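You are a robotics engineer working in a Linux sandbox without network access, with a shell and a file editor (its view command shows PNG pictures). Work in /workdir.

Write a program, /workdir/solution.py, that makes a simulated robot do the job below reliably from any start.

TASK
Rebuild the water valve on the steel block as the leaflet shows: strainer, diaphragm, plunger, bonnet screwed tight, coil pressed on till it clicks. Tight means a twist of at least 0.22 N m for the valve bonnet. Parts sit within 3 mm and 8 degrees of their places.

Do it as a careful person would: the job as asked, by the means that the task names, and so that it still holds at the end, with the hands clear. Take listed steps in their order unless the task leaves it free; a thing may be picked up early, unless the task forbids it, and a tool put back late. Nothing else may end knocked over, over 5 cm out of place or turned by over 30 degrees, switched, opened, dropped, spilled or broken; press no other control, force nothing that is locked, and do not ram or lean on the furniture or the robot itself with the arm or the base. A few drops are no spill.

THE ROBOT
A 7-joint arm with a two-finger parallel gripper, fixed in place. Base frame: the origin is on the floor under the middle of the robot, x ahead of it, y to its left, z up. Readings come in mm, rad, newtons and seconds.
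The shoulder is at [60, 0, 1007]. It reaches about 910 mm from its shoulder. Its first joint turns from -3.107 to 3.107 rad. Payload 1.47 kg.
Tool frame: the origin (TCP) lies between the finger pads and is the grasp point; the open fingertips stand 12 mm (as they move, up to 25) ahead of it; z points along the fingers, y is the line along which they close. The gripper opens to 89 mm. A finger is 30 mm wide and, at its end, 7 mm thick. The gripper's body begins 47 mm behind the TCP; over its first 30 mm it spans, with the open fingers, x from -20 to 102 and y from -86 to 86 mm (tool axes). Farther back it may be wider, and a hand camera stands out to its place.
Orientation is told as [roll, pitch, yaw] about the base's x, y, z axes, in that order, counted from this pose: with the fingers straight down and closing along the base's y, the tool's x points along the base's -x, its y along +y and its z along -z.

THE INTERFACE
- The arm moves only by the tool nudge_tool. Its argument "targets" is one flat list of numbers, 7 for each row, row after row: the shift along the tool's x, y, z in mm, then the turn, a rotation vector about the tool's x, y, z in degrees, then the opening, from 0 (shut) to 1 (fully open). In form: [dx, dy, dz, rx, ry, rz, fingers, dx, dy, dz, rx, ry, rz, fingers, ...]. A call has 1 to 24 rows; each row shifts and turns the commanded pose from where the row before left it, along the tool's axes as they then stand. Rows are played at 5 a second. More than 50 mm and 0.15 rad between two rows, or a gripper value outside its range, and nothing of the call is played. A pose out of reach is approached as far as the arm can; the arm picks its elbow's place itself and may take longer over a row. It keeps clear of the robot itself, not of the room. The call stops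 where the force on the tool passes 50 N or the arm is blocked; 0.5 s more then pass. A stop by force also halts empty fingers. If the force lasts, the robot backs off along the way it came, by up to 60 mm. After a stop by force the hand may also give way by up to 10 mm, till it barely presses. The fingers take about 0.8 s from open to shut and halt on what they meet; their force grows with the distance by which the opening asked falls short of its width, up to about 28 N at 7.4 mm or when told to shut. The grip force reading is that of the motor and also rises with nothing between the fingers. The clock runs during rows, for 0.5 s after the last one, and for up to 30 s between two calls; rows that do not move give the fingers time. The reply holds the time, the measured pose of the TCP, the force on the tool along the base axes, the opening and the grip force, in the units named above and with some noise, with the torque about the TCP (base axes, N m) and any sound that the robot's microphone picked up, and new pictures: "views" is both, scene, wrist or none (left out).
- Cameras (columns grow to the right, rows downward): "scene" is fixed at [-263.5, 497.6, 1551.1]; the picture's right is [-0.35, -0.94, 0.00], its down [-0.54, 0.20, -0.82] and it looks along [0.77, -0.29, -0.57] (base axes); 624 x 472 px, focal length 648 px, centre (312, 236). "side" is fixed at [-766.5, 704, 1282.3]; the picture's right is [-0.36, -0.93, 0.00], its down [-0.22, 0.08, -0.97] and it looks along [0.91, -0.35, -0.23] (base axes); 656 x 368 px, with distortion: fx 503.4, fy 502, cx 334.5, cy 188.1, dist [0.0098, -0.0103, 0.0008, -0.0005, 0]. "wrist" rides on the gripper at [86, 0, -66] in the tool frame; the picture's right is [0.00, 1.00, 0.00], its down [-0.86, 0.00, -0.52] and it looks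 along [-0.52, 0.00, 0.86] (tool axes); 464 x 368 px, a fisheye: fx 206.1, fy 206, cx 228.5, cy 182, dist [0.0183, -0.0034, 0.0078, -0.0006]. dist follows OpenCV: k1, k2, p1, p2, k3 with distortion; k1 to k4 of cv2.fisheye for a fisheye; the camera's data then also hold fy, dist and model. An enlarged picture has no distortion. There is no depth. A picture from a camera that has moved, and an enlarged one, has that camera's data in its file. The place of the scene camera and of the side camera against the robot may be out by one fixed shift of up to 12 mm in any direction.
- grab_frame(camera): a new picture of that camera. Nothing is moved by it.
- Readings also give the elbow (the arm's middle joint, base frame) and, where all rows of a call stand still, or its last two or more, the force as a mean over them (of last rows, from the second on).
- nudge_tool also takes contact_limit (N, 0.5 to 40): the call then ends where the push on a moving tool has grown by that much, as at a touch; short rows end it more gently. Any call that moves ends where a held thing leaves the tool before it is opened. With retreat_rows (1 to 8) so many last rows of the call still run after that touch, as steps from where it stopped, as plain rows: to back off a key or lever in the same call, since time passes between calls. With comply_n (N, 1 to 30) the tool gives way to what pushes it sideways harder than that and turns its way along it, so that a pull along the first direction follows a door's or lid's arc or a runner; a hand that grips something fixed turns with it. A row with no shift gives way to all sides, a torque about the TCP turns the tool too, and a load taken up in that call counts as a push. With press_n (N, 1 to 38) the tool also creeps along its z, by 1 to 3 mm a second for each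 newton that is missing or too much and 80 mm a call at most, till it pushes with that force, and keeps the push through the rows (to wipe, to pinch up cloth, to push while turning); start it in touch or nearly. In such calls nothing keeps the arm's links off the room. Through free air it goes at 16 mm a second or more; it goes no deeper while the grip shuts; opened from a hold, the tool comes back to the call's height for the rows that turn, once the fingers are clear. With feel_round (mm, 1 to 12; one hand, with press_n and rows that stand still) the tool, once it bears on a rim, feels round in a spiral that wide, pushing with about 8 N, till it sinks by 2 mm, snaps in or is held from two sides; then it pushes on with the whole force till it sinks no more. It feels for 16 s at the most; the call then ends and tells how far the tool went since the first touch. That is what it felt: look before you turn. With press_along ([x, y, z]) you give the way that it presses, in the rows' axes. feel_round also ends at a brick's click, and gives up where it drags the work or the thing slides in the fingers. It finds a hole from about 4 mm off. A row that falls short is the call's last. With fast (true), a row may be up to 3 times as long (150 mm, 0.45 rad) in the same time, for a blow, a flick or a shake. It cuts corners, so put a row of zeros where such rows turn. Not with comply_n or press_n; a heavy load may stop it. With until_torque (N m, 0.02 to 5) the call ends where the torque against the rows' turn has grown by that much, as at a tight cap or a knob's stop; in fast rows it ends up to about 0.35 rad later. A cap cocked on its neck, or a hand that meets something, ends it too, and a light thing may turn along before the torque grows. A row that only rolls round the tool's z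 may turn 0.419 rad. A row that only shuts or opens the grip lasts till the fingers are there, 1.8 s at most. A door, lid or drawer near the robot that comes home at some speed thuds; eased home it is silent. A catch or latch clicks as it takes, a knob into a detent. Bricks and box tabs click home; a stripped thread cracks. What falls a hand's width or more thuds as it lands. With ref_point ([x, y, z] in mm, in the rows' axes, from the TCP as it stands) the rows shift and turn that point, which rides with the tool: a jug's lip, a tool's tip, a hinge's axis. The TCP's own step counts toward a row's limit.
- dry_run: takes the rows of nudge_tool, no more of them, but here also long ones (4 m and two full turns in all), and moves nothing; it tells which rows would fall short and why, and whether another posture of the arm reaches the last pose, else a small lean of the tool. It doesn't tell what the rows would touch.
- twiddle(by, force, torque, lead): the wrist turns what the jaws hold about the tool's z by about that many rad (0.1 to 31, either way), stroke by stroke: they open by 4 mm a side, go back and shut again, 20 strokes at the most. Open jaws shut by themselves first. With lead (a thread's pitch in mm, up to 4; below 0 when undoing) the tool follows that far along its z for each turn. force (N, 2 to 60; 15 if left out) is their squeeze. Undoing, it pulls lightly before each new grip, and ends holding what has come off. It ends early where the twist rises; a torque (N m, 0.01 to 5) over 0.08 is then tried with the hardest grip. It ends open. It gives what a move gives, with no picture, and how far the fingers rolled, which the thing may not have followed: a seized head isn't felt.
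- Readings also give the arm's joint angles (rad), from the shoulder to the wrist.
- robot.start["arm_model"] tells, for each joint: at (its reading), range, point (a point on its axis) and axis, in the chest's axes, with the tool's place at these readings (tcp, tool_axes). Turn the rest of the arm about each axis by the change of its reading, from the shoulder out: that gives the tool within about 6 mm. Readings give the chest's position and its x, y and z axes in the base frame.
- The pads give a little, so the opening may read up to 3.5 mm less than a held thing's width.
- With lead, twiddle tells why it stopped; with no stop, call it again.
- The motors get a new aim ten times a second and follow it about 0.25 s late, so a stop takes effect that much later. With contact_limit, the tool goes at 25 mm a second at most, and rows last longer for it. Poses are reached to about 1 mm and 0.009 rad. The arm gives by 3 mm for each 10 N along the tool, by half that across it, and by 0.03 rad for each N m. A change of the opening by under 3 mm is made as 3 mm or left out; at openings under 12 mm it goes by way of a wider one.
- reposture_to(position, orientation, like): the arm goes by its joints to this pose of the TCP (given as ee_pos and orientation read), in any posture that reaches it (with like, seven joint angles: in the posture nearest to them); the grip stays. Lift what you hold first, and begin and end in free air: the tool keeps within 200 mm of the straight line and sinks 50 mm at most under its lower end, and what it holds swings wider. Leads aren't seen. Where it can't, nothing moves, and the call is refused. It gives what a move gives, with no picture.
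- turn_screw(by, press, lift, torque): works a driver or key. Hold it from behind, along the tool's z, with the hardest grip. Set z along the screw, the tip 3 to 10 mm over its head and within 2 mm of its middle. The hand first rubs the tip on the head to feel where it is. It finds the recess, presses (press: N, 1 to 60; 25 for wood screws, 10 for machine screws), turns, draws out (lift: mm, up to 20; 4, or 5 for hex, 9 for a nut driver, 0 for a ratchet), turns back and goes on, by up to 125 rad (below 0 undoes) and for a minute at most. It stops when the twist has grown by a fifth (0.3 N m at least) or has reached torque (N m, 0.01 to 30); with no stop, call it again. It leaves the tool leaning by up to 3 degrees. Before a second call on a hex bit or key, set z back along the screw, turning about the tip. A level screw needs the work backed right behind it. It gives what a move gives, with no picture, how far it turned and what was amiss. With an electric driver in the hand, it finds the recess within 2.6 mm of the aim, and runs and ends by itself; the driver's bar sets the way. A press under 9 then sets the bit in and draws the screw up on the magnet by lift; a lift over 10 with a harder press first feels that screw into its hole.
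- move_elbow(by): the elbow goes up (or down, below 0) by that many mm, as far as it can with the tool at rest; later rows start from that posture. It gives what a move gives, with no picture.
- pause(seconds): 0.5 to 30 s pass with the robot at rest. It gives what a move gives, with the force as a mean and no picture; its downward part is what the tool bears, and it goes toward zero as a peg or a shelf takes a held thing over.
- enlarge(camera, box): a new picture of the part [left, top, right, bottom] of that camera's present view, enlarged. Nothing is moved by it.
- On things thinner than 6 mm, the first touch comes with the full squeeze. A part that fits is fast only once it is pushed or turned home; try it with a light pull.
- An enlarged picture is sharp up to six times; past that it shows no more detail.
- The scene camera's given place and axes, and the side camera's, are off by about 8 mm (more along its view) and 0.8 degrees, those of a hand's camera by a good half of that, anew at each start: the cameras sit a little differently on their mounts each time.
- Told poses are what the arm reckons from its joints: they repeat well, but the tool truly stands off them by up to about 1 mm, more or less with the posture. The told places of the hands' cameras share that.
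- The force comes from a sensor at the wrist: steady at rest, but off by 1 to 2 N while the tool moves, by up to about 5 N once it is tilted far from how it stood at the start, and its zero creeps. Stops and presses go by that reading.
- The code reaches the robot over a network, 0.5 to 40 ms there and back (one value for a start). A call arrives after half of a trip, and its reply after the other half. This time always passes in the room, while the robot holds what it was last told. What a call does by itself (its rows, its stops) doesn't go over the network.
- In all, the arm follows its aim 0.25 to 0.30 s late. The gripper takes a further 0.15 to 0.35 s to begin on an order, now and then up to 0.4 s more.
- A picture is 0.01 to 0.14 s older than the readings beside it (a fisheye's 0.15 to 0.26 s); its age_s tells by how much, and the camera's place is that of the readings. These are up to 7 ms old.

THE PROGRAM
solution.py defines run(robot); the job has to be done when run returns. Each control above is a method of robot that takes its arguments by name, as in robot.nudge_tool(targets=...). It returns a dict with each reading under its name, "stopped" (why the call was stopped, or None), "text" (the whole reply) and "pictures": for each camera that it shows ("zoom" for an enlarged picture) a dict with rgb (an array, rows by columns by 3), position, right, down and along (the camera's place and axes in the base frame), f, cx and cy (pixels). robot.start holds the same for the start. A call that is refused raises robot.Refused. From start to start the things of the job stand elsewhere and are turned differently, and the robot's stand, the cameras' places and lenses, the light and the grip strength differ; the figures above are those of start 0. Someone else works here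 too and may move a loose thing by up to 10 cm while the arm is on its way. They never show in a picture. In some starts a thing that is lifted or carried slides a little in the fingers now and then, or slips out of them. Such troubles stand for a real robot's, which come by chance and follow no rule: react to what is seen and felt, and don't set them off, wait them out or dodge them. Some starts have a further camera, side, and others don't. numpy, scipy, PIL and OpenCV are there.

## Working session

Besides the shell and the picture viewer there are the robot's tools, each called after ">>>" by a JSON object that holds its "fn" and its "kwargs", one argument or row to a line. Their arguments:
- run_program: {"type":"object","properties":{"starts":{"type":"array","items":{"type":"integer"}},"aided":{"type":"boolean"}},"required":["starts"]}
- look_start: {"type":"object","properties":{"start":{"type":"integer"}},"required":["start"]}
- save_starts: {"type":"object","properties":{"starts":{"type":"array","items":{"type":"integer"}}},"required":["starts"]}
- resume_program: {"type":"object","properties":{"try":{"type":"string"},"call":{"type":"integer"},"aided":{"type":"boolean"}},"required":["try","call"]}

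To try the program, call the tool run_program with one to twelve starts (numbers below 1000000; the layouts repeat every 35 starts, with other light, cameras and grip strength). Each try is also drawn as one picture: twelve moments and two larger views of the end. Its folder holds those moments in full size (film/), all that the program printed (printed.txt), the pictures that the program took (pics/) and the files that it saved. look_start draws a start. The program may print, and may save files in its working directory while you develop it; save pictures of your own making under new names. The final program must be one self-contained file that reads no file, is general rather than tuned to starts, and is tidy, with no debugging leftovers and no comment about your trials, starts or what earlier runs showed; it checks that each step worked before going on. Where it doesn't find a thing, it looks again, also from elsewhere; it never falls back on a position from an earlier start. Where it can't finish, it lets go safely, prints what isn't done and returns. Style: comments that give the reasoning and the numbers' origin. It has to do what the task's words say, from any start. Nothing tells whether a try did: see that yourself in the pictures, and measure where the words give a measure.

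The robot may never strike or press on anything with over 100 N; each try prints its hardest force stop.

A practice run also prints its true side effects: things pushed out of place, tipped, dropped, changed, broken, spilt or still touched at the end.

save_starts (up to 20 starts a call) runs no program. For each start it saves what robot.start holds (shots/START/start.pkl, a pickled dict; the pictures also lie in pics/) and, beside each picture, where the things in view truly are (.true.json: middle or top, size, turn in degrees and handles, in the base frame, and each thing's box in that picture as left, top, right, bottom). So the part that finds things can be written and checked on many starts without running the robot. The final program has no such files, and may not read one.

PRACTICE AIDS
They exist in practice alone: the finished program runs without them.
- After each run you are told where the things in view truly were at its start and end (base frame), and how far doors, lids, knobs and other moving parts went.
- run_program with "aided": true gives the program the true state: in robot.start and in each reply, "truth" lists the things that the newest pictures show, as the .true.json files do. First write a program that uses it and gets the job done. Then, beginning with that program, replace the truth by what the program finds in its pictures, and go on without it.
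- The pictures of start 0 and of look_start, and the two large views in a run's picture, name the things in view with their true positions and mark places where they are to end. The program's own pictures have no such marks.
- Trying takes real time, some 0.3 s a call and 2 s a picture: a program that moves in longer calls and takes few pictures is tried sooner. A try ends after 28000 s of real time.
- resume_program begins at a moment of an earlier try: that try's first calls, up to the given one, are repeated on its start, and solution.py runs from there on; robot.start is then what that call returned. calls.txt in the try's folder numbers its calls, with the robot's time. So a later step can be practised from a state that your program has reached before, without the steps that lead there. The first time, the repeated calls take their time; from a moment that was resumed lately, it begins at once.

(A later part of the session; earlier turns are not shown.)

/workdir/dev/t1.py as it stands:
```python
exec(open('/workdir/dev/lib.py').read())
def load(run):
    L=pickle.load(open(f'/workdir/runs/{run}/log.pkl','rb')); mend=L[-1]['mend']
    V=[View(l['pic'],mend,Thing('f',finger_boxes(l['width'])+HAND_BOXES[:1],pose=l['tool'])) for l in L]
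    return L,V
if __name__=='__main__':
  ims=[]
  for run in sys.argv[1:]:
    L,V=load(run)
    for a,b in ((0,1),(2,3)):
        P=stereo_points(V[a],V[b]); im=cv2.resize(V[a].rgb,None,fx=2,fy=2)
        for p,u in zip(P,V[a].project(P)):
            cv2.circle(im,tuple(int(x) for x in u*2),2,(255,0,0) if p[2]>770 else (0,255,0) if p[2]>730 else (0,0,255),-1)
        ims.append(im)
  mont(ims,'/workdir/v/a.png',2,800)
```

View /workdir/runs/059_start213/film.png

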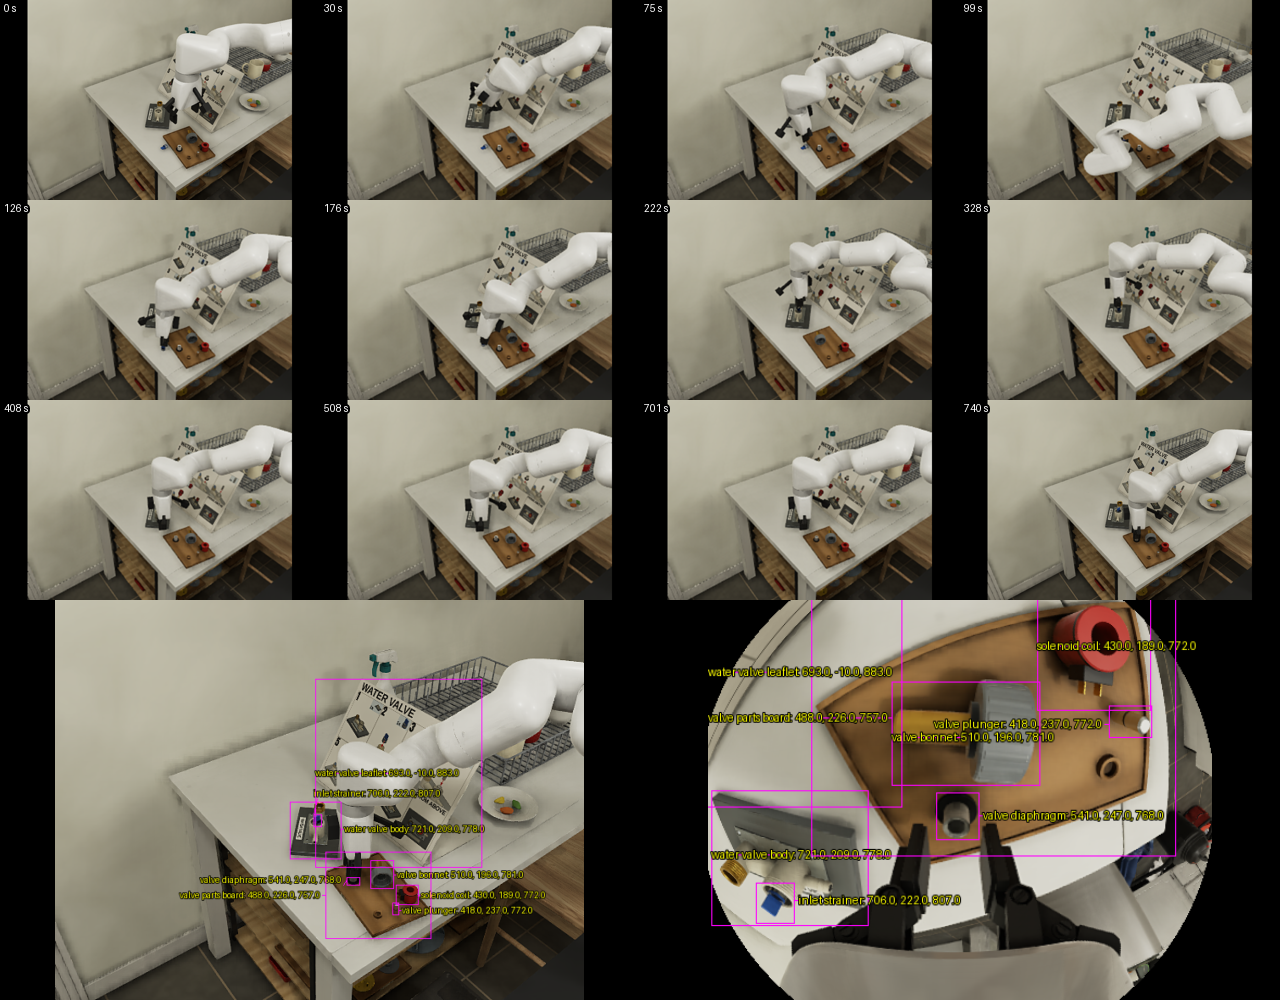

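```bash
cd /workdir; awk '$2>=170 && $2<=300' runs/059_start213/calls.txt | tr '\n' ';'; echo; ls runs/059_start213/pics/*.png | sed 's/.*\///' | tr '\n' ' '; cat dev/show.py | head -30
```

```text
102 172.3 s nudge_tool;103 173.9 s nudge_tool;104 175.6 s nudge_tool;105 175.6 s enlarge;106 177.4 s nudge_tool;107 180.1 s nudge_tool;108 181.9 s nudge_tool;109 183.0 s nudge_tool;110 186.0 s nudge_tool;111 187.4 s nudge_tool;112 187.4 s enlarge;113 187.5 s enlarge;114 189.4 s nudge_tool;115 189.4 s enlarge;116 189.4 s enlarge;117 192.8 s nudge_tool;118 192.9 s enlarge;119 193.0 s enlarge;120 195.3 s nudge_tool;121 198.4 s nudge_tool;122 198.4 s enlarge;123 198.5 s enlarge;124 198.6 s enlarge;125 202.4 s nudge_tool;126 203.6 s nudge_tool;127 205.5 s nudge_tool;128 206.6 s nudge_tool;129 206.7 s enlarge;130 208.8 s nudge_tool;131 210.1 s nudge_tool;132 211.7 s nudge_tool;133 211.7 s enlarge;134 213.4 s nudge_tool;135 215.9 s nudge_tool;136 217.2 s nudge_tool;137 218.9 s nudge_tool;138 219.0 s enlarge;139 222.4 s nudge_tool;140 224.4 s nudge_tool;141 226.9 s nudge_tool;142 228.1 s nudge_tool;143 229.4 s nudge_tool;144 230.7 s nudge_tool;145 232.7 s nudge_tool;146 233.9 s nudge_tool;147 235.8 s nudge_tool;148 235.8 s enlarge;149 236.0 s enlarge;150 236.1 s enlarge;151 236.3 s enlarge;152 247.6 s enlarge;153 264.1 s nudge_tool;154 269.5 s nudge_tool;155 270.5 s nudge_tool;156 270.5 s enlarge;157 270.7 s enlarge;158 270.8 s enlarge;159 275.1 s nudge_tool;160 276.3 s nudge_tool;161 277.2 s nudge_tool;162 278.4 s nudge_tool;163 278.4 s enlarge;164 280.5 s nudge_tool;165 281.7 s nudge_tool;166 283.2 s nudge_tool;167 283.2 s enlarge;168 286.5 s nudge_tool;169 287.8 s nudge_tool;170 290.3 s nudge_tool;171 291.5 s nudge_tool;172 295.3 s nudge_tool;173 296.4 s nudge_tool;174 298.2 s nudge_tool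;175 299.4 s nudge_tool;
000_scene.png 000_side.png 000_wrist.png 004_wrist.png 007_wrist.png 011_wrist.png 013_wrist.png 016_zoom.png 018_zoom.png 021_zoom.png 023_zoom.png 026_zoom.png 028_zoom.png 033_zoom.png 036_zoom.png 037_zoom.png 038_zoom.png 039_zoom.png 040_zoom.png 041_zoom.png 043_zoom.png 047_zoom.png 048_zoom.png 049_zoom.png 055_zoom.png 060_zoom.png 075_zoom.png 076_zoom.png 077_zoom.png 082_zoom.png 083_zoom.png 084_zoom.png 090_zoom.png 095_zoom.png 098_zoom.png 108_zoom.png 109_zoom.png 115_zoom.png 116_zoom.png 117_zoom.png 118_zoom.png 124_zoom.png 129_zoom.png 137_zoom.png 138_zoom.png 140_zoom.png 141_zoom.png 143_zoom.png 144_zoom.png 148_zoom.png 149_zoom.png 150_zoom.png 155_zoom.png 160_zoom.png 165_zoom.png 177_zoom.png 178_zoom.png 179_zoom.png 180_zoom.png 181_zoom.png 186_zoom.png 187_zoom.png 188_zoom.png 194_zoom.png 198_zoom.png 209_zoom.png 210_zoom.png 216_zoom.png 217_zoom.png 222_zoom.png 226_zoom.png 232_zoom.png 243_zoom.png 244_zoom.png 245_zoom.png 250_zoom.png 251_zoom.png 257_zoom.png 261_zoom.png 266_zoom.png 278_zoom.png 279_zoom.png 280_zoom.png 286_zoom.png 287_zoom.png 292_zoom.png 296_zoom.png 302_zoom.png 312_zoom.png 313_zoom.png 319_zoom.png 320_zoom.png 325_zoom.png 329_zoom.png 334_zoom.png 345_zoom.png 346_zoom.png 347_zoom.png 353_zoom.png 354_zoom.png 359_zoom.png 363_zoom.png 368_zoom.png 379_zoom.png 380_zoom.png 385_zoom.png 386_zoom.png 392_zoom.png 396_zoom.png 401_zoom.png 412_zoom.png 413_zoom.png 414_zoom.png 419_zoom.png 420_zoom.png 425_zoom.png 429_zoom.png 434_zoom.png 445_zoom.png 446_zoom.png 451_zoom.png 452_zoom.png 458_zoom.png 462_zoom.png 467_zoom.png 477_zoom.png 478_zoom.png 484_zoom.png 485_zoom.png 490_zoom.png 494_zoom.png 499_zoom.png from t1 import *
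# show.py run i j ... : pictures with their best fit drawn
L,V=load(sys.argv[1]); ims=[];lab=[]
P={p.name:p for p in valve_parts()}; P['valve body']=valve_body()
idx=[]
for a in sys.argv[2:]:
    idx+=list(range(int(a.split('-')[0]),int(a.split('-')[-1])+1))
for i in idx:
    l=L[i]; v=V[i]; F=l['fits'] or (L[i+2]['fits'] if i+2<len(L) and len(L[i+2]['fits'])==3 else [])
    th=[]
    if F:
        f=max(F,key=lambda f:f['share']); oth=[]
        for n,p in f['others']:
            if n in P: o=__import__('copy').copy(P[n]); o.pose=p; oth.append(o)
        t=P[f['name']]; t.squeeze=l['width']/16 if f['name']=='diaphragm' and l['width']<15 else 1
        th=[(t,f['pose'],oth)]
    ims.append(overlay(v,th)); lab.append(f"{i} "+(f"{f['name']} {f['share']:.2f}" if F else ''))
n=len(ims); c=2 if n<=4 else 3 if n<=6 else 4 if n<=12 else 6
mont(ims,'/workdir/v/a.png',c,1800//c if c>2 else 700,lab)
```

```bash
cd /workdir; ls; wc -l src/*; cat src/1_*.py src/2_*.py src/3_*.py
```

```text
build.sh
dev
pics
runs
shots
solution.py
src
start0
tab.py
v
   220 src/1_geometry.py
   154 src/2_models.py
   298 src/3_vision.py
   177 src/4_arm.py
   292 src/5_bench.py
   269 src/6_finder.py
   359 src/7_hands.py
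   309 src/8_job.py
  2078 total
"""Rebuilds the water valve: strainer, diaphragm, plunger, bonnet and coil.

Every thing is a small model made of tubes and boxes. It is found by searching
pictures for the model's edges and measured by fitting those edges. The same
models keep the hand and the arm clear of everything that is not being handled.

Lengths are in mm, angles in rad, forces in N. A pose is a 4 x 4 matrix, in the
base frame unless its name says otherwise.
"""
from contextlib import suppress
from functools import partial
from itertools import chain, product

import cv2
import numpy as np
from numpy.linalg import inv, norm
from scipy.spatial import cKDTree
from scipy.spatial.transform import Rotation

DEG = np.pi / 180
UP = np.array([0.0, 0.0, 1.0])
FINGERS_DOWN = np.diag([-1.0, 1.0, -1.0])  # the tool's axes at orientation zero


class GiveUp(Exception):
    """The job cannot be finished; the message says why."""


class Upset(Exception):
    """A step went wrong in a way that a fresh look and another go may mend."""


# ---------------------------------------------------------------- poses

def turn(x=0.0, y=0.0, z=0.0):
    """The pose that turns by the rotation vector (x, y, z)."""
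    pose = np.eye(4)
    pose[:3, :3] = cv2.Rodrigues(np.array([x, y, z], float))[0]
    return pose


def shift(x=0.0, y=0.0, z=0.0):
    pose = np.eye(4)
    pose[:3, 3] = x, y, z
    return pose


def pose_of(position, axes=np.eye(3)):
    pose = shift(*position)
    pose[:3, :3] = axes
    return pose


def nudged(six):
    """The pose made of a shift (first three) and a rotation vector (last three)."""
    return shift(*six[:3]) @ turn(*six[3:])


def rotvec(pose):
    return Rotation.from_matrix(pose[:3, :3]).as_rotvec()


def carry(pose, points):
    return points @ pose[:3, :3].T + pose[:3, 3]


def unit(vectors):
    return vectors / np.maximum(norm(vectors, axis=-1, keepdims=True), 1e-9)


def midway(values):
    return (values.min() + values.max()) / 2


def wrap(angle, period=2 * np.pi):
    return (angle + period / 2) % period - period / 2


def heading(vector):
    return np.arctan2(vector[1], vector[0])


def tilt_of(pose):
    """How far the pose's z axis stands from upright."""
    return np.arccos(np.clip(pose[2, 2], -1, 1))


def circle(count):
    return np.arange(count) * 2 * np.pi / count


def grid(reach, step):
    """Level offsets on a square grid that covers +-reach."""
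    ticks = np.arange(-reach + step / 2, reach, step)
    return np.array([(x, y, 0.0) for x in ticks for y in ticks])


# ---------------------------------------------------------------- solids

SKIN = 0.25  # a line of sight that grazes a solid by less than this still passes


def slab_span(start, way, low, high):
    """The stretch of start + t * way that lies between low and high."""
    way = np.where(np.abs(way) < 1e-9, 1e-9, way)
    a, b = (low - start) / way, (high - start) / way
    return np.minimum(a, b), np.maximum(a, b)


class Box:
    def __init__(self, xs, ys, zs):
        self.low, self.high = np.sort(np.array([xs, ys, zs], float), axis=1).T

    def hides(self, points, ways):
        first, last = slab_span(points, ways, self.low + SKIN, self.high - SKIN)
        return np.maximum(first.max(1), 0) < np.minimum(last.min(1), 1)

    def distance(self, points):
        out = np.maximum(self.low - points, points - self.high)
        return norm(np.maximum(out, 0), axis=-1) + np.minimum(out.max(-1), 0)

    def surface(self, step):
        ticks = [np.linspace(a, b, int((b - a) / step) + 2) for a, b in zip(self.low, self.high)]
        points = np.stack(np.meshgrid(*ticks), -1).reshape(-1, 3)
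        return points[self.distance(points) > -1e-6]


class Tube:
    """An upright cylinder about (x, 0), hollow if it has a bore."""

    def __init__(self, radius, zs, bore=0.0, x=0.0):
        self.radius, self.zs, self.bore, self.axis = radius, zs, bore, np.array([x, 0.0])

    def span_within(self, radius, points, ways):
        off, ways = points[:, :2] - self.axis, ways[:, :2]
        square = (ways ** 2).sum(1) + 1e-9
        nearest = -(off * ways).sum(1) / square
        half = np.sqrt(np.maximum(nearest ** 2 - ((off ** 2).sum(1) - radius ** 2) / square, 0))
        return nearest - half, nearest + half

    def hides(self, points, ways):
        first, last = slab_span(points[:, 2], ways[:, 2], self.zs[0] + SKIN, self.zs[1] - SKIN)
        enters, leaves = self.span_within(self.radius - SKIN, points, ways)
        first, last = np.maximum(np.maximum(first, enters), 0), np.minimum(np.minimum(last, leaves), 1)
        if not self.bore:
            return first < last
        enters, leaves = self.span_within(self.bore + SKIN, points, ways)
        return (first < last) & ((first < enters) | (last > leaves))

    def distance(self, points):
        aside = norm(points[..., :2] - self.axis, axis=-1) - self.radius
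        along = np.maximum(self.zs[0] - points[..., 2], points[..., 2] - self.zs[1])
        return np.hypot(np.maximum(aside, 0), np.maximum(along, 0)) + np.minimum(np.maximum(aside, along), 0)

    def surface(self, step):
        heights = np.linspace(*self.zs, int((self.zs[1] - self.zs[0]) / step) + 2)
        return np.vstack([ring(self.radius, z, self.axis[0], step)[:, :3] for z in heights])


# An edge is a table of samples: three columns for a point, three for the edge's direction there.

def ring(radius, z, x=0.0, step=2.0):
    angles = circle(max(16, int(2 * np.pi * radius / step)))
    cos, sin = np.cos(angles), np.sin(angles)
    return np.c_[x + radius * cos, radius * sin, z + 0 * cos, -sin, cos, 0 * cos]


def line(a, b, step=2.0):
    a, b = np.array(a, float), np.array(b, float)
    count = max(2, int(norm(b - a) / step))
    along = (np.arange(count) + 1.0) / (count + 1)  # corners are left out: they have no direction
    return np.c_[a + along[:, None] * (b - a), np.tile(unit(b - a), (count, 1))]


def rectangle(xs, ys, z, step=2.0):
    corners = [(xs[0], ys[0], z), (xs[1], ys[0], z), (xs[1], ys[1], z), (xs[0], ys[1], z)]
    return np.vstack([line(corners[i - 1], corners[i], step) for i in range(4)])


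def box_edges(xs, ys, zs):
    posts = [line((x, y, zs[0]), (x, y, zs[1])) for x in xs for y in ys]
    return np.vstack(posts + [rectangle(xs, ys, z) for z in zs])


class Thing:
    """Solids and their visible edges, in the thing's own frame, and where it is (None: not known)."""

    def __init__(self, name, solids, edges=(), walls=(), pose=None):
        self.name, self.solids, self.walls, self.pose = name, solids, walls, pose
        self.edges = np.vstack([np.zeros((0, 6)), *edges])
        self.squeeze = 1.0  # a soft thing is narrower along its y while it is held
        self.riders = []  # things that sit on it, and so hide the same edges wherever it may have gone

    def hides(self, points, eye, pose=None):
        back = inv(self.pose if pose is None else pose)
        points = carry(back, points)
        ways = carry(back, eye) - points
        return np.any([solid.hides(points, ways) for solid in self.solids], axis=0)

    def distance(self, points):
        points = carry(inv(self.pose), points)
        return np.min([solid.distance(points) for solid in self.solids], axis=0)

    def outline(self, pose, eye, others=()):
        """The edge samples that show from eye, with the two sides of each round wall."""
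        own_eye = carry(inv(pose), eye)
        edges = [self.edges]
        for radius, low, high in self.walls:
            spread = np.arccos(min(1.0, radius / max(norm(own_eye[:2]), 1e-6)))
            for angle in heading(own_eye) + spread, heading(own_eye) - spread:
                x, y = radius * np.cos(angle), radius * np.sin(angle)
                edges.append(line((x, y, low), (x, y, high)))
        edges = np.vstack(edges)
        edges = edges[~self.hides(carry(pose, edges[:, :3]), eye, pose)] * np.tile([1, self.squeeze, 1], 2)
        for other in {*others, *self.riders}:
            along = pose @ inv(self.pose) @ other.pose if other in self.riders else None
            edges = edges[~other.hides(carry(pose, edges[:, :3]), eye, along)]
        return edges


# ---------------------------------------------------------------- the things
# Sizes are the parts' own, measured in close pictures to about 0.2 mm.

INLET_X, CHAMBER_X = -42.0, 20.0
BOARD_SIZE, BOARD_FLOOR, BOARD_RIM = (200.0, 140.0), 8.0, 14.0


def valve_body():
    """Origin under the middle of the steel block, x towards the outlet, the label at -y."""
    solids = [Box((-85, 85), (-55, 55), (0, 13)), Box((-56, 56), (-28, 28), (13, 15.7)),
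              Box((INLET_X, CHAMBER_X), (-10, 10), (15, 36)), Box((CHAMBER_X, 66), (-6, 6), (24, 36)),
              Tube(18, (15, 44), x=CHAMBER_X), Tube(18, (44, 53), 14.3, CHAMBER_X),
              Tube(13, (15, 42), x=INLET_X), Tube(13, (42, 55), 9.5, INLET_X)]
    edges = [rectangle((-85, 85), (-55, 55), 12.8, 6), rectangle((-42, 42), (-48, -34), 14.2, 4),
             rectangle((-55.9, 55.9), (-27.9, 27.9), 15.7, 5),
             ring(18, 53.2, CHAMBER_X), ring(14.3, 52.7, CHAMBER_X), ring(3.9, 44, CHAMBER_X),
             ring(13, 56, INLET_X), ring(9.5, 54.75, INLET_X), ring(5.9, 42.1, INLET_X)]
    return Thing("valve body", solids, edges)


def parts_board():
    """A tray with a ring-shaped socket on its floor. The ring's edges tell which way round it lies."""
    xs, ys = [(-side / 2, side / 2) for side in BOARD_SIZE]
    rims = [Box((x, x - 4 * np.sign(x)), ys, (0, BOARD_RIM)) for x in xs]
    rims += [Box(xs, (y, y - 4 * np.sign(y)), (0, BOARD_RIM)) for y in ys]
    socket = Box((51.5, 69.5), (-42.5, -24.5), (0, 15))
    edges = [ring(radius, 15, step=1.5) + (60.5, -33.5, 0, 0, 0, 0) for radius in (6, 9)]
    return Thing("board", [Box(xs, ys, (0, BOARD_FLOOR)), *rims, socket], edges)


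class Part(Thing):
    """A valve part. Its origin is the middle of its base and z is its axis.

    seat     its origin in the body's frame when it has been put in
    mouth    the height in that frame at which its base can first meet the valve
    rim      the lowest height in that frame at which its base can be caught on a rim
    grip     from above: (width held, fingertips' height over the base, place on the pads along tool x)
    waists   from the side: (width held, from, to along the axis)
    tips     the angles from upright, in degrees, at which it can also come to rest
    rights   the lean, in degrees, from which it safely rocks upright: well short of its tipping point
    key      the edges that show its turn about z, and repeat the turn after which it looks the same
    soft     whether it flattens in the grip (to a little over half its width) and springs back
    alike    whether its two ends look nearly alike, although only one way up is right
    """

    def __init__(self, name, solids, edges, walls, seat, mouth, rim, grip, waists, tips, rights,
                 colour=None, key=(), repeat=0.0, soft=False, alike=False):
        super().__init__(name, solids, [*edges, *key], walls)
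        self.seat, self.mouth, self.rim, self.grip, self.waists = shift(*seat), mouth, rim, grip, waists
        self.tips, self.rights, self.colour, self.soft, self.alike = tips, rights * DEG, colour, soft, alike
        self.key, self.repeat = Thing("key", solids, key), repeat
        self.skin = np.vstack([solid.surface(4.0) for solid in solids])
        self.height = self.skin[:, 2].max()
        self.size = norm(self.skin - self.height / 2 * UP, axis=1).max()
        self.mirages = []  # places where it seemed to be, but a closer look said no

    def middle(self, pose=None):
        return carry(self.pose if pose is None else pose, self.height / 2 * UP)

    def doubt_at(self, pose):
        """What is taken off a find's share for each time that the part was wrongly seen there."""
        return 0.1 * sum(norm(self.middle(pose) - place) < 10 for place in self.mirages)

    def ways_up(self, pose):
        """The pose, and the same turned end for end if the part could be mistaken for that."""
        return [pose] + [pose @ shift(z=self.height) @ turn(y=np.pi)] * self.alike

    def spins(self, degrees):
        return [turn(z=spin) for spin in np.arange(0, self.repeat or 1e-3, degrees * DEG)]

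    def resting(self, pose):
        """The pose moved so that the part's middle is over the origin and it touches the ground there."""
        return shift(*-self.middle(pose)[:2], -carry(pose, self.skin)[:, 2].min()) @ pose

    def stances(self, tip):
        """The ways to rest on level ground with the axis tipped by so many degrees."""
        lying = 0 < tip < 180
        poses = [self.resting(turn(z=yaw) @ turn(y=tip * DEG) @ spin)
                 for yaw in circle(24 if lying else 1) for spin in self.spins(60 if lying else 20)]
        lowest = min(self.middle(pose)[2] for pose in poses)
        return [pose for pose in poses if self.middle(pose)[2] < lowest + 1]  # it does not balance on its key


def valve_parts():
    """In the leaflet's order. Tab along the body, terminal away from the label: both are yaw 0."""
    tab = (-7.4, 7.4), (-1.95, 1.95), (12.9, 26.4)
    terminal = (-8.9, 8.9), (13, 21.9), (8.1, 23.8)
    pins = [Box((x - 0.4, x + 0.4), (21.9, 28), (13.5, 18.4)) for x in (-5, 5)]
    pin_edges = [line((x, *a), (x, *b), 2.5) for x in (-5.4, -4.6, 4.6, 5.4)
                 for a, b in (((22, 13.5), (28, 13.5)), ((28, 13.5), (28, 18.4)), ((28, 18.4), (22, 18.4)))]
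    strainer = Part(
        "strainer", [Tube(9.1, (0, 12.9)), Box(*tab)],
        [ring(9.1, z) for z in (1.15, 2.8, 10.7, 12.9)], [(9.1, 1, 12.9)],
        seat=(INLET_X, 0, 42), mouth=56, rim=51, grip=(3.9, 16.5, 5), waists=[(18.2, 1, 12.9)],
        tips=(90,), rights=24, colour="blue", key=[box_edges(*tab)], repeat=np.pi)
    diaphragm = Part(
        "diaphragm", [Tube(14, (0, 3.2)), Tube(8, (3, 12.5)), Tube(8, (12.5, 19.5), 5.6)],
        [ring(14, 3), ring(8, 4.1), ring(8, 20.1), ring(5.55, 18.9)], [(8, 4.1, 20)],
        seat=(CHAMBER_X, 0, 44), mouth=54, rim=51, grip=(16, 12.5, 4), waists=[(16, 4, 20), (28, 0, 3.2)],
        tips=(110, 180), rights=48, colour="black", soft=True)
    plunger = Part(
        "plunger", [Tube(5, (1.2, 26.8)), Tube(3.8, (0, 28))],
        [ring(5, z, step=1.5) for z in (1.2, 13.2, 14.8, 26.8)] + [ring(3.8, z) for z in (0, 28)], [(5, 1.2, 26.8)],
        seat=(CHAMBER_X, 0, 57), mouth=64, rim=63, grip=(10, 13, 5), waists=[(10, 1, 26.8)],
        tips=(90,), rights=10)
    bonnet = Part(
        "bonnet", [Tube(22.7, (0, 19), 19), Tube(22.7, (12, 19)), Tube(13, (19, 23)), Tube(7.5, (23, 54.5)),
                   Tube(5.9, (54, 56))],
        [ring(23, 0.3), ring(23, 19.1), ring(13, 23.1), ring(13, 20.1), ring(7.5, 23.1), ring(7.5, 54.5),
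< truncated lines 350-417 >
...eepness = np.sqrt((self.slopes[0] ** 2 + self.slopes[1] ** 2).sum(2))
        self.grain = max(float(np.percentile(self.steepness, 35)), 0.6)  # most of a picture is blank

    @property
    def camera(self):
        return self.told @ self.mend

    @property
    def eye(self):
        return self.camera[:3, 3]

    def bend(self, angle):
        return 1 + np.polyval(np.r_[self.fisheye[::-1], 0], angle ** 2)

    def project(self, points, camera=None):
        seen = carry(inv(self.camera if camera is None else camera), points)
        if self.fisheye is None:
            return seen[..., :2] / np.maximum(seen[..., 2:], 1.0) * self.focal + self.centre
        aside = norm(seen[..., :2], axis=-1, keepdims=True) + 1e-9
        angle = np.arctan2(aside, seen[..., 2:])
        return seen[..., :2] / aside * angle * self.bend(angle) * self.focal + self.centre

    def rays(self, pixels):
        flat = (np.asarray(pixels, float) - self.centre) / self.focal
        aside = norm(flat, axis=-1, keepdims=True) + 1e-9
        angle = np.arctan(aside) if self.fisheye is None else aside / self.bend(aside / self.bend(aside))
        return np.concatenate([flat / aside * np.sin(angle), np.cos(angle)], -1) @ self.camera[:3, :3].T

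    def on_level(self, pixels, height):
        rays = self.rays(pixels)
        return self.eye + rays * (height - self.eye[2]) / np.minimum(rays[..., 2:], -0.05)

    def inside(self, pixels, margin=3):
        return ((pixels >= margin) & (pixels < self.size - 1 - margin)).all(-1)

    def scale(self, point):
        """Pixels to the mm around a point."""
        pixels = self.project(np.array([point, point + self.camera[:3, 0]]))
        return norm(pixels[1] - pixels[0])

    def traced(self, thing, pose, others=()):
        """A thing's visible edge points (own frame), their pixels, and the edges' normals there."""
        edges = thing.outline(pose, self.eye, [*others, *self.fingers])
        pixels = self.project(carry(pose, edges[:, :3]))
        along = unit(self.project(carry(pose, edges[:, :3] + 0.1 * edges[:, 3:])) - pixels)
        return edges[:, :3], pixels, along[:, ::-1] * (1, -1)

    def slope(self, pixels, ways):
        """The colour's steepness at rows of pixels, each row along its own way."""
        pixels = pixels.astype(np.float32)
        gx, gy = [cv2.remap(s, pixels, None, cv2.INTER_CUBIC) for s in self.slopes]
        return norm(gx * ways[:, None, :1] + gy * ways[:, None, 1:], axis=2)

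    def edge_maps(self, slack):
        """For each of EDGE_BINS directions: how well an edge of it shows within slack pixels, 0 to 1.

        Part of the mean over all directions is taken off, or clutter would match everything.
        """
        strength = np.minimum(self.steepness / (8 * self.grain), 1) * (self.steepness > 2.5 * self.grain)
        kernel = cv2.getStructuringElement(cv2.MORPH_ELLIPSE, (2 * int(slack) + 1,) * 2)
        maps = []
        for angle in circle(EDGE_BINS) / 2:
            share = norm(self.slopes[0] * np.cos(angle) + self.slopes[1] * np.sin(angle), axis=2)
            share /= self.steepness + 1e-6
            maps.append(cv2.dilate((strength * share ** 8).astype(np.float32), kernel))
        maps = np.array([cv2.GaussianBlur(m, (0, 0), 0.3 + slack / 3) for m in maps])
        return maps - 0.5 * maps.mean(0)

    def colour(self, name):
        """Where the picture has this colour, once its bright greys (the table) are made white."""
        rgb = cv2.GaussianBlur(self.rgb.astype(np.float32), (0, 0), 0.7) + 4
        light = rgb.mean(2)
        greys = (np.ptp(rgb, axis=2) < 0.3 * light) & (light > 30)
        bright = greys & (light >= np.percentile(light[greys], 70)) if greys.any() else light > 0
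        r, g, b = np.moveaxis(rgb / np.median(rgb[bright], axis=0), 2, 0)
        return {"wood": (b < 0.68 * r) & (g > 0.5 * r) & (g < 0.88 * r) & (b < 0.9 * g) & (r > 0.2),
                "red": (g < 0.48 * r) & (b < 0.52 * r) & (r > 0.2),
                "blue": (r < 0.55 * b) & (g < 0.85 * b) & (b > 0.25),
                "black": np.maximum(np.maximum(r, g), b) < 0.33}[name]


def search(view, thing, stances, cells, reach, step, others=(), plane=np.eye(3)):
    """Tries a thing at every grid point within reach of each cell, in each stance.

    The grid is level, or spanned by the first two rows of plane. Returns (score, pose) for the
    best try of each cell, the best first. What shows of the thing is worked out once a cell,
    as it hardly changes within one.
    """
    if not len(cells):
        return []
    maps = view.edge_maps(max(1.0, 0.6 * step * view.scale(np.mean(cells, axis=0))))
    offsets, found = grid(reach, step) @ plane, []
    for cell in cells:
        tries = []
        for stance in stances:
            pose = shift(*cell) @ stance
            points, _, normals = view.traced(thing, pose, others)
            if len(points) < 20:
                continue
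            some = np.linspace(0, len(points) - 1, min(len(points), 90)).astype(int)
            bins = np.round(np.arctan2(normals[some, 1], normals[some, 0]) * EDGE_BINS / np.pi).astype(int)
            pixels = view.project(carry(pose, points[some]) + offsets[:, None])
            u, v = np.moveaxis(np.clip(np.round(pixels), 0, view.size - 1).astype(int), 2, 0)
            scores = (maps[bins % EDGE_BINS, v, u] * view.inside(pixels)).mean(1)
            tries.append((scores.max(), shift(*offsets[scores.argmax()]) @ pose))
        found += sorted(tries, key=lambda entry: -entry[0])[:1]
    return sorted(found, key=lambda entry: -entry[0])


class Match:
    """The picture's edges that lie nearest to a thing's, within reach pixels."""

    def __init__(self, view, thing, pose, reach, others=()):
        points, pixels, normals = view.traced(thing, pose, others)
        shown = view.inside(pixels)
        self.view, self.points, self.pixels, self.normals = view, points[shown], pixels[shown], normals[shown]
        self.sought = self.normals
        if not shown.any():
            return
        steps = np.arange(-np.ceil(reach) - 0.5, np.ceil(reach) + 0.6, 0.5)
        probes = self.pixels[:, None] + self.normals[:, None] * steps[:, None]
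        across, along = view.slope(probes, self.normals), view.slope(probes, self.normals[:, ::-1] * (1, -1))
        here = across[:, 1:-1]
        peaks = (here > across[:, :-2]) & (here >= across[:, 2:])
        peaks &= (here > 2.5 * view.grain) & (here > 1.8 * along[:, 1:-1])
        worth = peaks * np.sqrt(here) * np.exp(-(steps[1:-1] / reach) ** 2)
        rows, best = np.arange(len(worth)), worth.argmax(1) + 1
        before, top, after = (across[rows, best + k] for k in (-1, 0, 1))
        offsets = steps[best] + 0.25 * (before - after) / np.minimum(before - 2 * top + after, -1e-6)
        hit = worth.max(1) > 0
        self.pixels = (self.pixels + self.normals * offsets[:, None])[hit]
        self.points, self.normals = self.points[hit], self.normals[hit]

    def misses(self, pose, camera_change=np.eye(4)):
        pixels = self.view.project(carry(pose, self.points), self.view.camera @ camera_change)
        return ((pixels - self.pixels) * self.normals).sum(1)


def evidence(view, thing, pose, others, miss):
    """The count of edge samples found within 0.4 mm, less `miss` for each one that is not.

    Unlike a share, this does not favour a pose that hides its telling edges and so misses nothing.
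    """
    match = Match(view, thing, pose, max(1.5, 0.4 * view.scale(pose[:3, 3])), others)
    return len(match.points) - miss * (len(match.sought) - len(match.points))


def adjust(misses, doubt, start, noise):
    """Robust least squares for a few unknowns, each expected within its doubt of zero."""
    values = np.array(start, float)
    for _ in range(4):
        now = misses(values)
        slopes = np.array([misses(values + 1e-3 * d) - now for d in np.diag(doubt)]).T * 1e3
        # Neighbouring edge samples err together, so four of them count as one.
        weights = 0.25 / (noise ** 2 + now ** 2)
        normal = slopes.T @ (slopes * weights[:, None]) + np.eye(len(values))
        values -= doubt * np.linalg.solve(normal, slopes.T @ (weights * now) + values / doubt)
    return values


def fit(views, thing, guess, doubt, reach, others=(), about=None):
    """Fits a thing's edges, which lie within reach mm of the guess.

    doubt tells how far the guess may be out along and round the axes of the frame `about`
    (the thing's own if left out). Returns the pose and the share of its edges that show there.
    """
    about = guess if about is None else about
    doubt, inner = np.maximum(doubt, 1e-4), inv(about) @ guess
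    scales = [view.scale(guess[:3, 3]) for view in views]

    def posed(six):
        return about @ nudged(six) @ inner

    six, fine = np.zeros(6), 0.3 if len(views) == 1 else 0.5  # the arm's error differs from view to view
    for mm in *np.geomspace(reach, fine + 0.05, 5), fine + 0.05:
        reaches = [max(1.5, mm * scale) for scale in scales]
        matches = [Match(view, thing, posed(six), px, others) for view, px in zip(views, reaches)]
        if sum(len(match.points) for match in matches) < 12:
            return guess, 0.0
        six = adjust(lambda v: np.concatenate([m.misses(posed(v)) for m in matches]), doubt, six,
                     max(0.5, np.mean(reaches) / 3))
    # The share is that of the direction in which it is lowest: one long straight edge proves nothing.
    found = np.vstack([m.normals[np.abs(m.misses(posed(six))) < max(0.8, fine * scale)]
                       for m, scale in zip(matches, scales)])
    sought = np.vstack([match.sought for match in matches])
    shares = np.linalg.eigvals(np.linalg.solve(sought.T @ sought + 2 * np.eye(2), found.T @ found))
    return posed(six), shares.real.min()


def crossing(eyes, points):
    """The point nearest to the lines of sight from each eye through its point."""
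    across = [np.eye(3) - np.outer(way, way) for way in unit(np.subtract(points, eyes))]
    return np.linalg.solve(sum(across), sum(a @ eye for a, eye in zip(across, eyes)))


def find_board(view, height=None):
    """The board's pose from its wooden outline, or None. Its known size tells its height if that is not given."""
    wood = cv2.morphologyEx(view.colour("wood").astype(np.uint8), cv2.MORPH_OPEN, np.ones((2, 2)))
    wood = cv2.morphologyEx(wood, cv2.MORPH_CLOSE, np.ones((3, 3)))
    best, least = None, 0.15
    for contour in cv2.findContours(wood, cv2.RETR_EXTERNAL, cv2.CHAIN_APPROX_NONE)[0]:
        pixels = contour[:, 0].astype(float)
        if cv2.contourArea(contour) < 600 or not view.inside(pixels, 1).all():
            continue
        level = view.eye[2] - 500 if height is None else height + BOARD_RIM - 3
        outline = view.on_level(pixels, level)[:, :2].astype(np.float32)
        middle, sides, angle = cv2.minAreaRect(outline)
        ratios = np.sort(sides)[::-1] / BOARD_SIZE
        top = np.r_[middle, level]
        if height is None:
            top, ratios = view.eye + (top - view.eye) / ratios.mean(), ratios / ratios.mean()
        # A wrong shape, ragged corners and a hollow outline all count against a patch.
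        area = sides[0] * sides[1]
        fault = np.abs(ratios - 1).max() + 0.6 * (1 - cv2.contourArea(cv2.convexHull(outline)) / area)
        fault += 0.2 * (1 - cv2.contourArea(outline) / area)
        if fault < least:
            yaw = (angle + 90 * (sides[0] < sides[1])) * DEG
            best, least = shift(*top - (BOARD_RIM - 3) * UP) @ turn(z=yaw), fault
    return best


def patches(view, pixels):
    """The 9 x 9 grey values round each of the rows of pixels, scaled so that a dot product tells likeness."""
    spots = pixels.astype(np.float32)[:, :, None] + grid(4.5, 1)[:, :2].astype(np.float32)
    grey = cv2.remap(view.rgb.mean(2, dtype=np.float32), spots.reshape(len(spots), -1, 2), None, cv2.INTER_LINEAR)
    grey = grey.reshape(spots.shape[:3])
    return unit(grey - grey.mean(2, keepdims=True))


def stereo_points(first, second):
    """Corners of the first view, each placed along its ray where the second view clearly shows it too."""
    corners = cv2.goodFeaturesToTrack(cv2.cvtColor(first.rgb, cv2.COLOR_RGB2GRAY), 1200, 0.01, 3)
    nearness, points = np.linspace(1 / 2000, 1 / 80, 170), [np.zeros((0, 3))]  # steps of half a pixel
    for here in np.array_split(corners, len(corners) // 100 + 1) if corners is not None else []:
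        tries = first.eye + first.rays(here) / nearness[:, None]
        likeness = (patches(first, here) * patches(second, second.project(tries))).sum(2)
        rows, best = np.arange(len(here)), likeness[:, 1:-1].argmax(1) + 1
        before, top, after = (likeness[rows, best + k] for k in (-1, 0, 1))
        rival = np.where(np.abs(np.arange(len(nearness)) - best[:, None]) > 4, likeness, 0).max(1)
        best = best + 0.5 * np.clip((before - after) / np.minimum(before - 2 * top + after, -1e-6), -1, 1)
        depth = 1 / np.interp(best, np.arange(len(nearness)), nearness)
        clear = (top > 0.88) & (1 - rival > 2.5 * (1 - top))
        points.append((first.eye + first.rays(here[:, 0]) * depth[:, None])[clear])
    points = np.vstack(points)
    return points[~np.any([f.hides(points, view.eye) for view in (first, second) for f in view.fingers], axis=0)]


def leaning_sheet(points, table, eye):
    """The leaflet as a thick slab behind the plane that most of the raised corners share, or None."""
    random, best = np.random.default_rng(0), np.zeros(len(points), bool)
    high = points[:, 2] > table + 75  # lower ones may belong to the valve or its parts
    for _ in range(300 * (high.sum() >= 12)):
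        a, b, c = random.choice(points[high], 3, replace=False)
        normal = unit(np.cross(b - a, c - a))
        near = np.abs((points - a) @ normal) < 5
        # Its stand leans it at about 60 degrees.
        if 0.3 < abs(normal[2]) < 0.7 and near.sum() + near[high].sum() > best.sum() + best[high].sum():
            best = near
    if best.sum() < 25 or best[high].sum() < 12:
        return None
    middle = points[best].mean(0)
    normal = np.linalg.svd(points[best] - middle, full_matrices=False)[2][2]
    normal *= np.sign(normal[2])
    level = unit(np.cross(UP, normal))
    slope = np.cross(normal, level)
    pose = pose_of(middle - slope * (middle[2] - table) / slope[2], np.c_[level, slope, normal])
    along = carry(inv(pose), points[best])[:, 0]
    along = along[np.abs(along - np.median(along)) < 400]
    # It is an A3 sheet whose print ends within 20 mm of its edges. An end close to the camera was
    # seen whole; at a far end the rest of the 420 mm may be hidden. 130 mm behind it take in its stand.
    ends = np.array([along.min(), along.max()])
    seen = np.abs(ends - carry(inv(pose), eye)[0]) < 150
    ends += np.where(seen & ~seen[::-1], 20, max(20, 400 - np.ptp(ends))) * (-1, 1)
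    return Thing("leaflet", [Box(ends, (0, 310), (-130, 3))], pose=pose)
```

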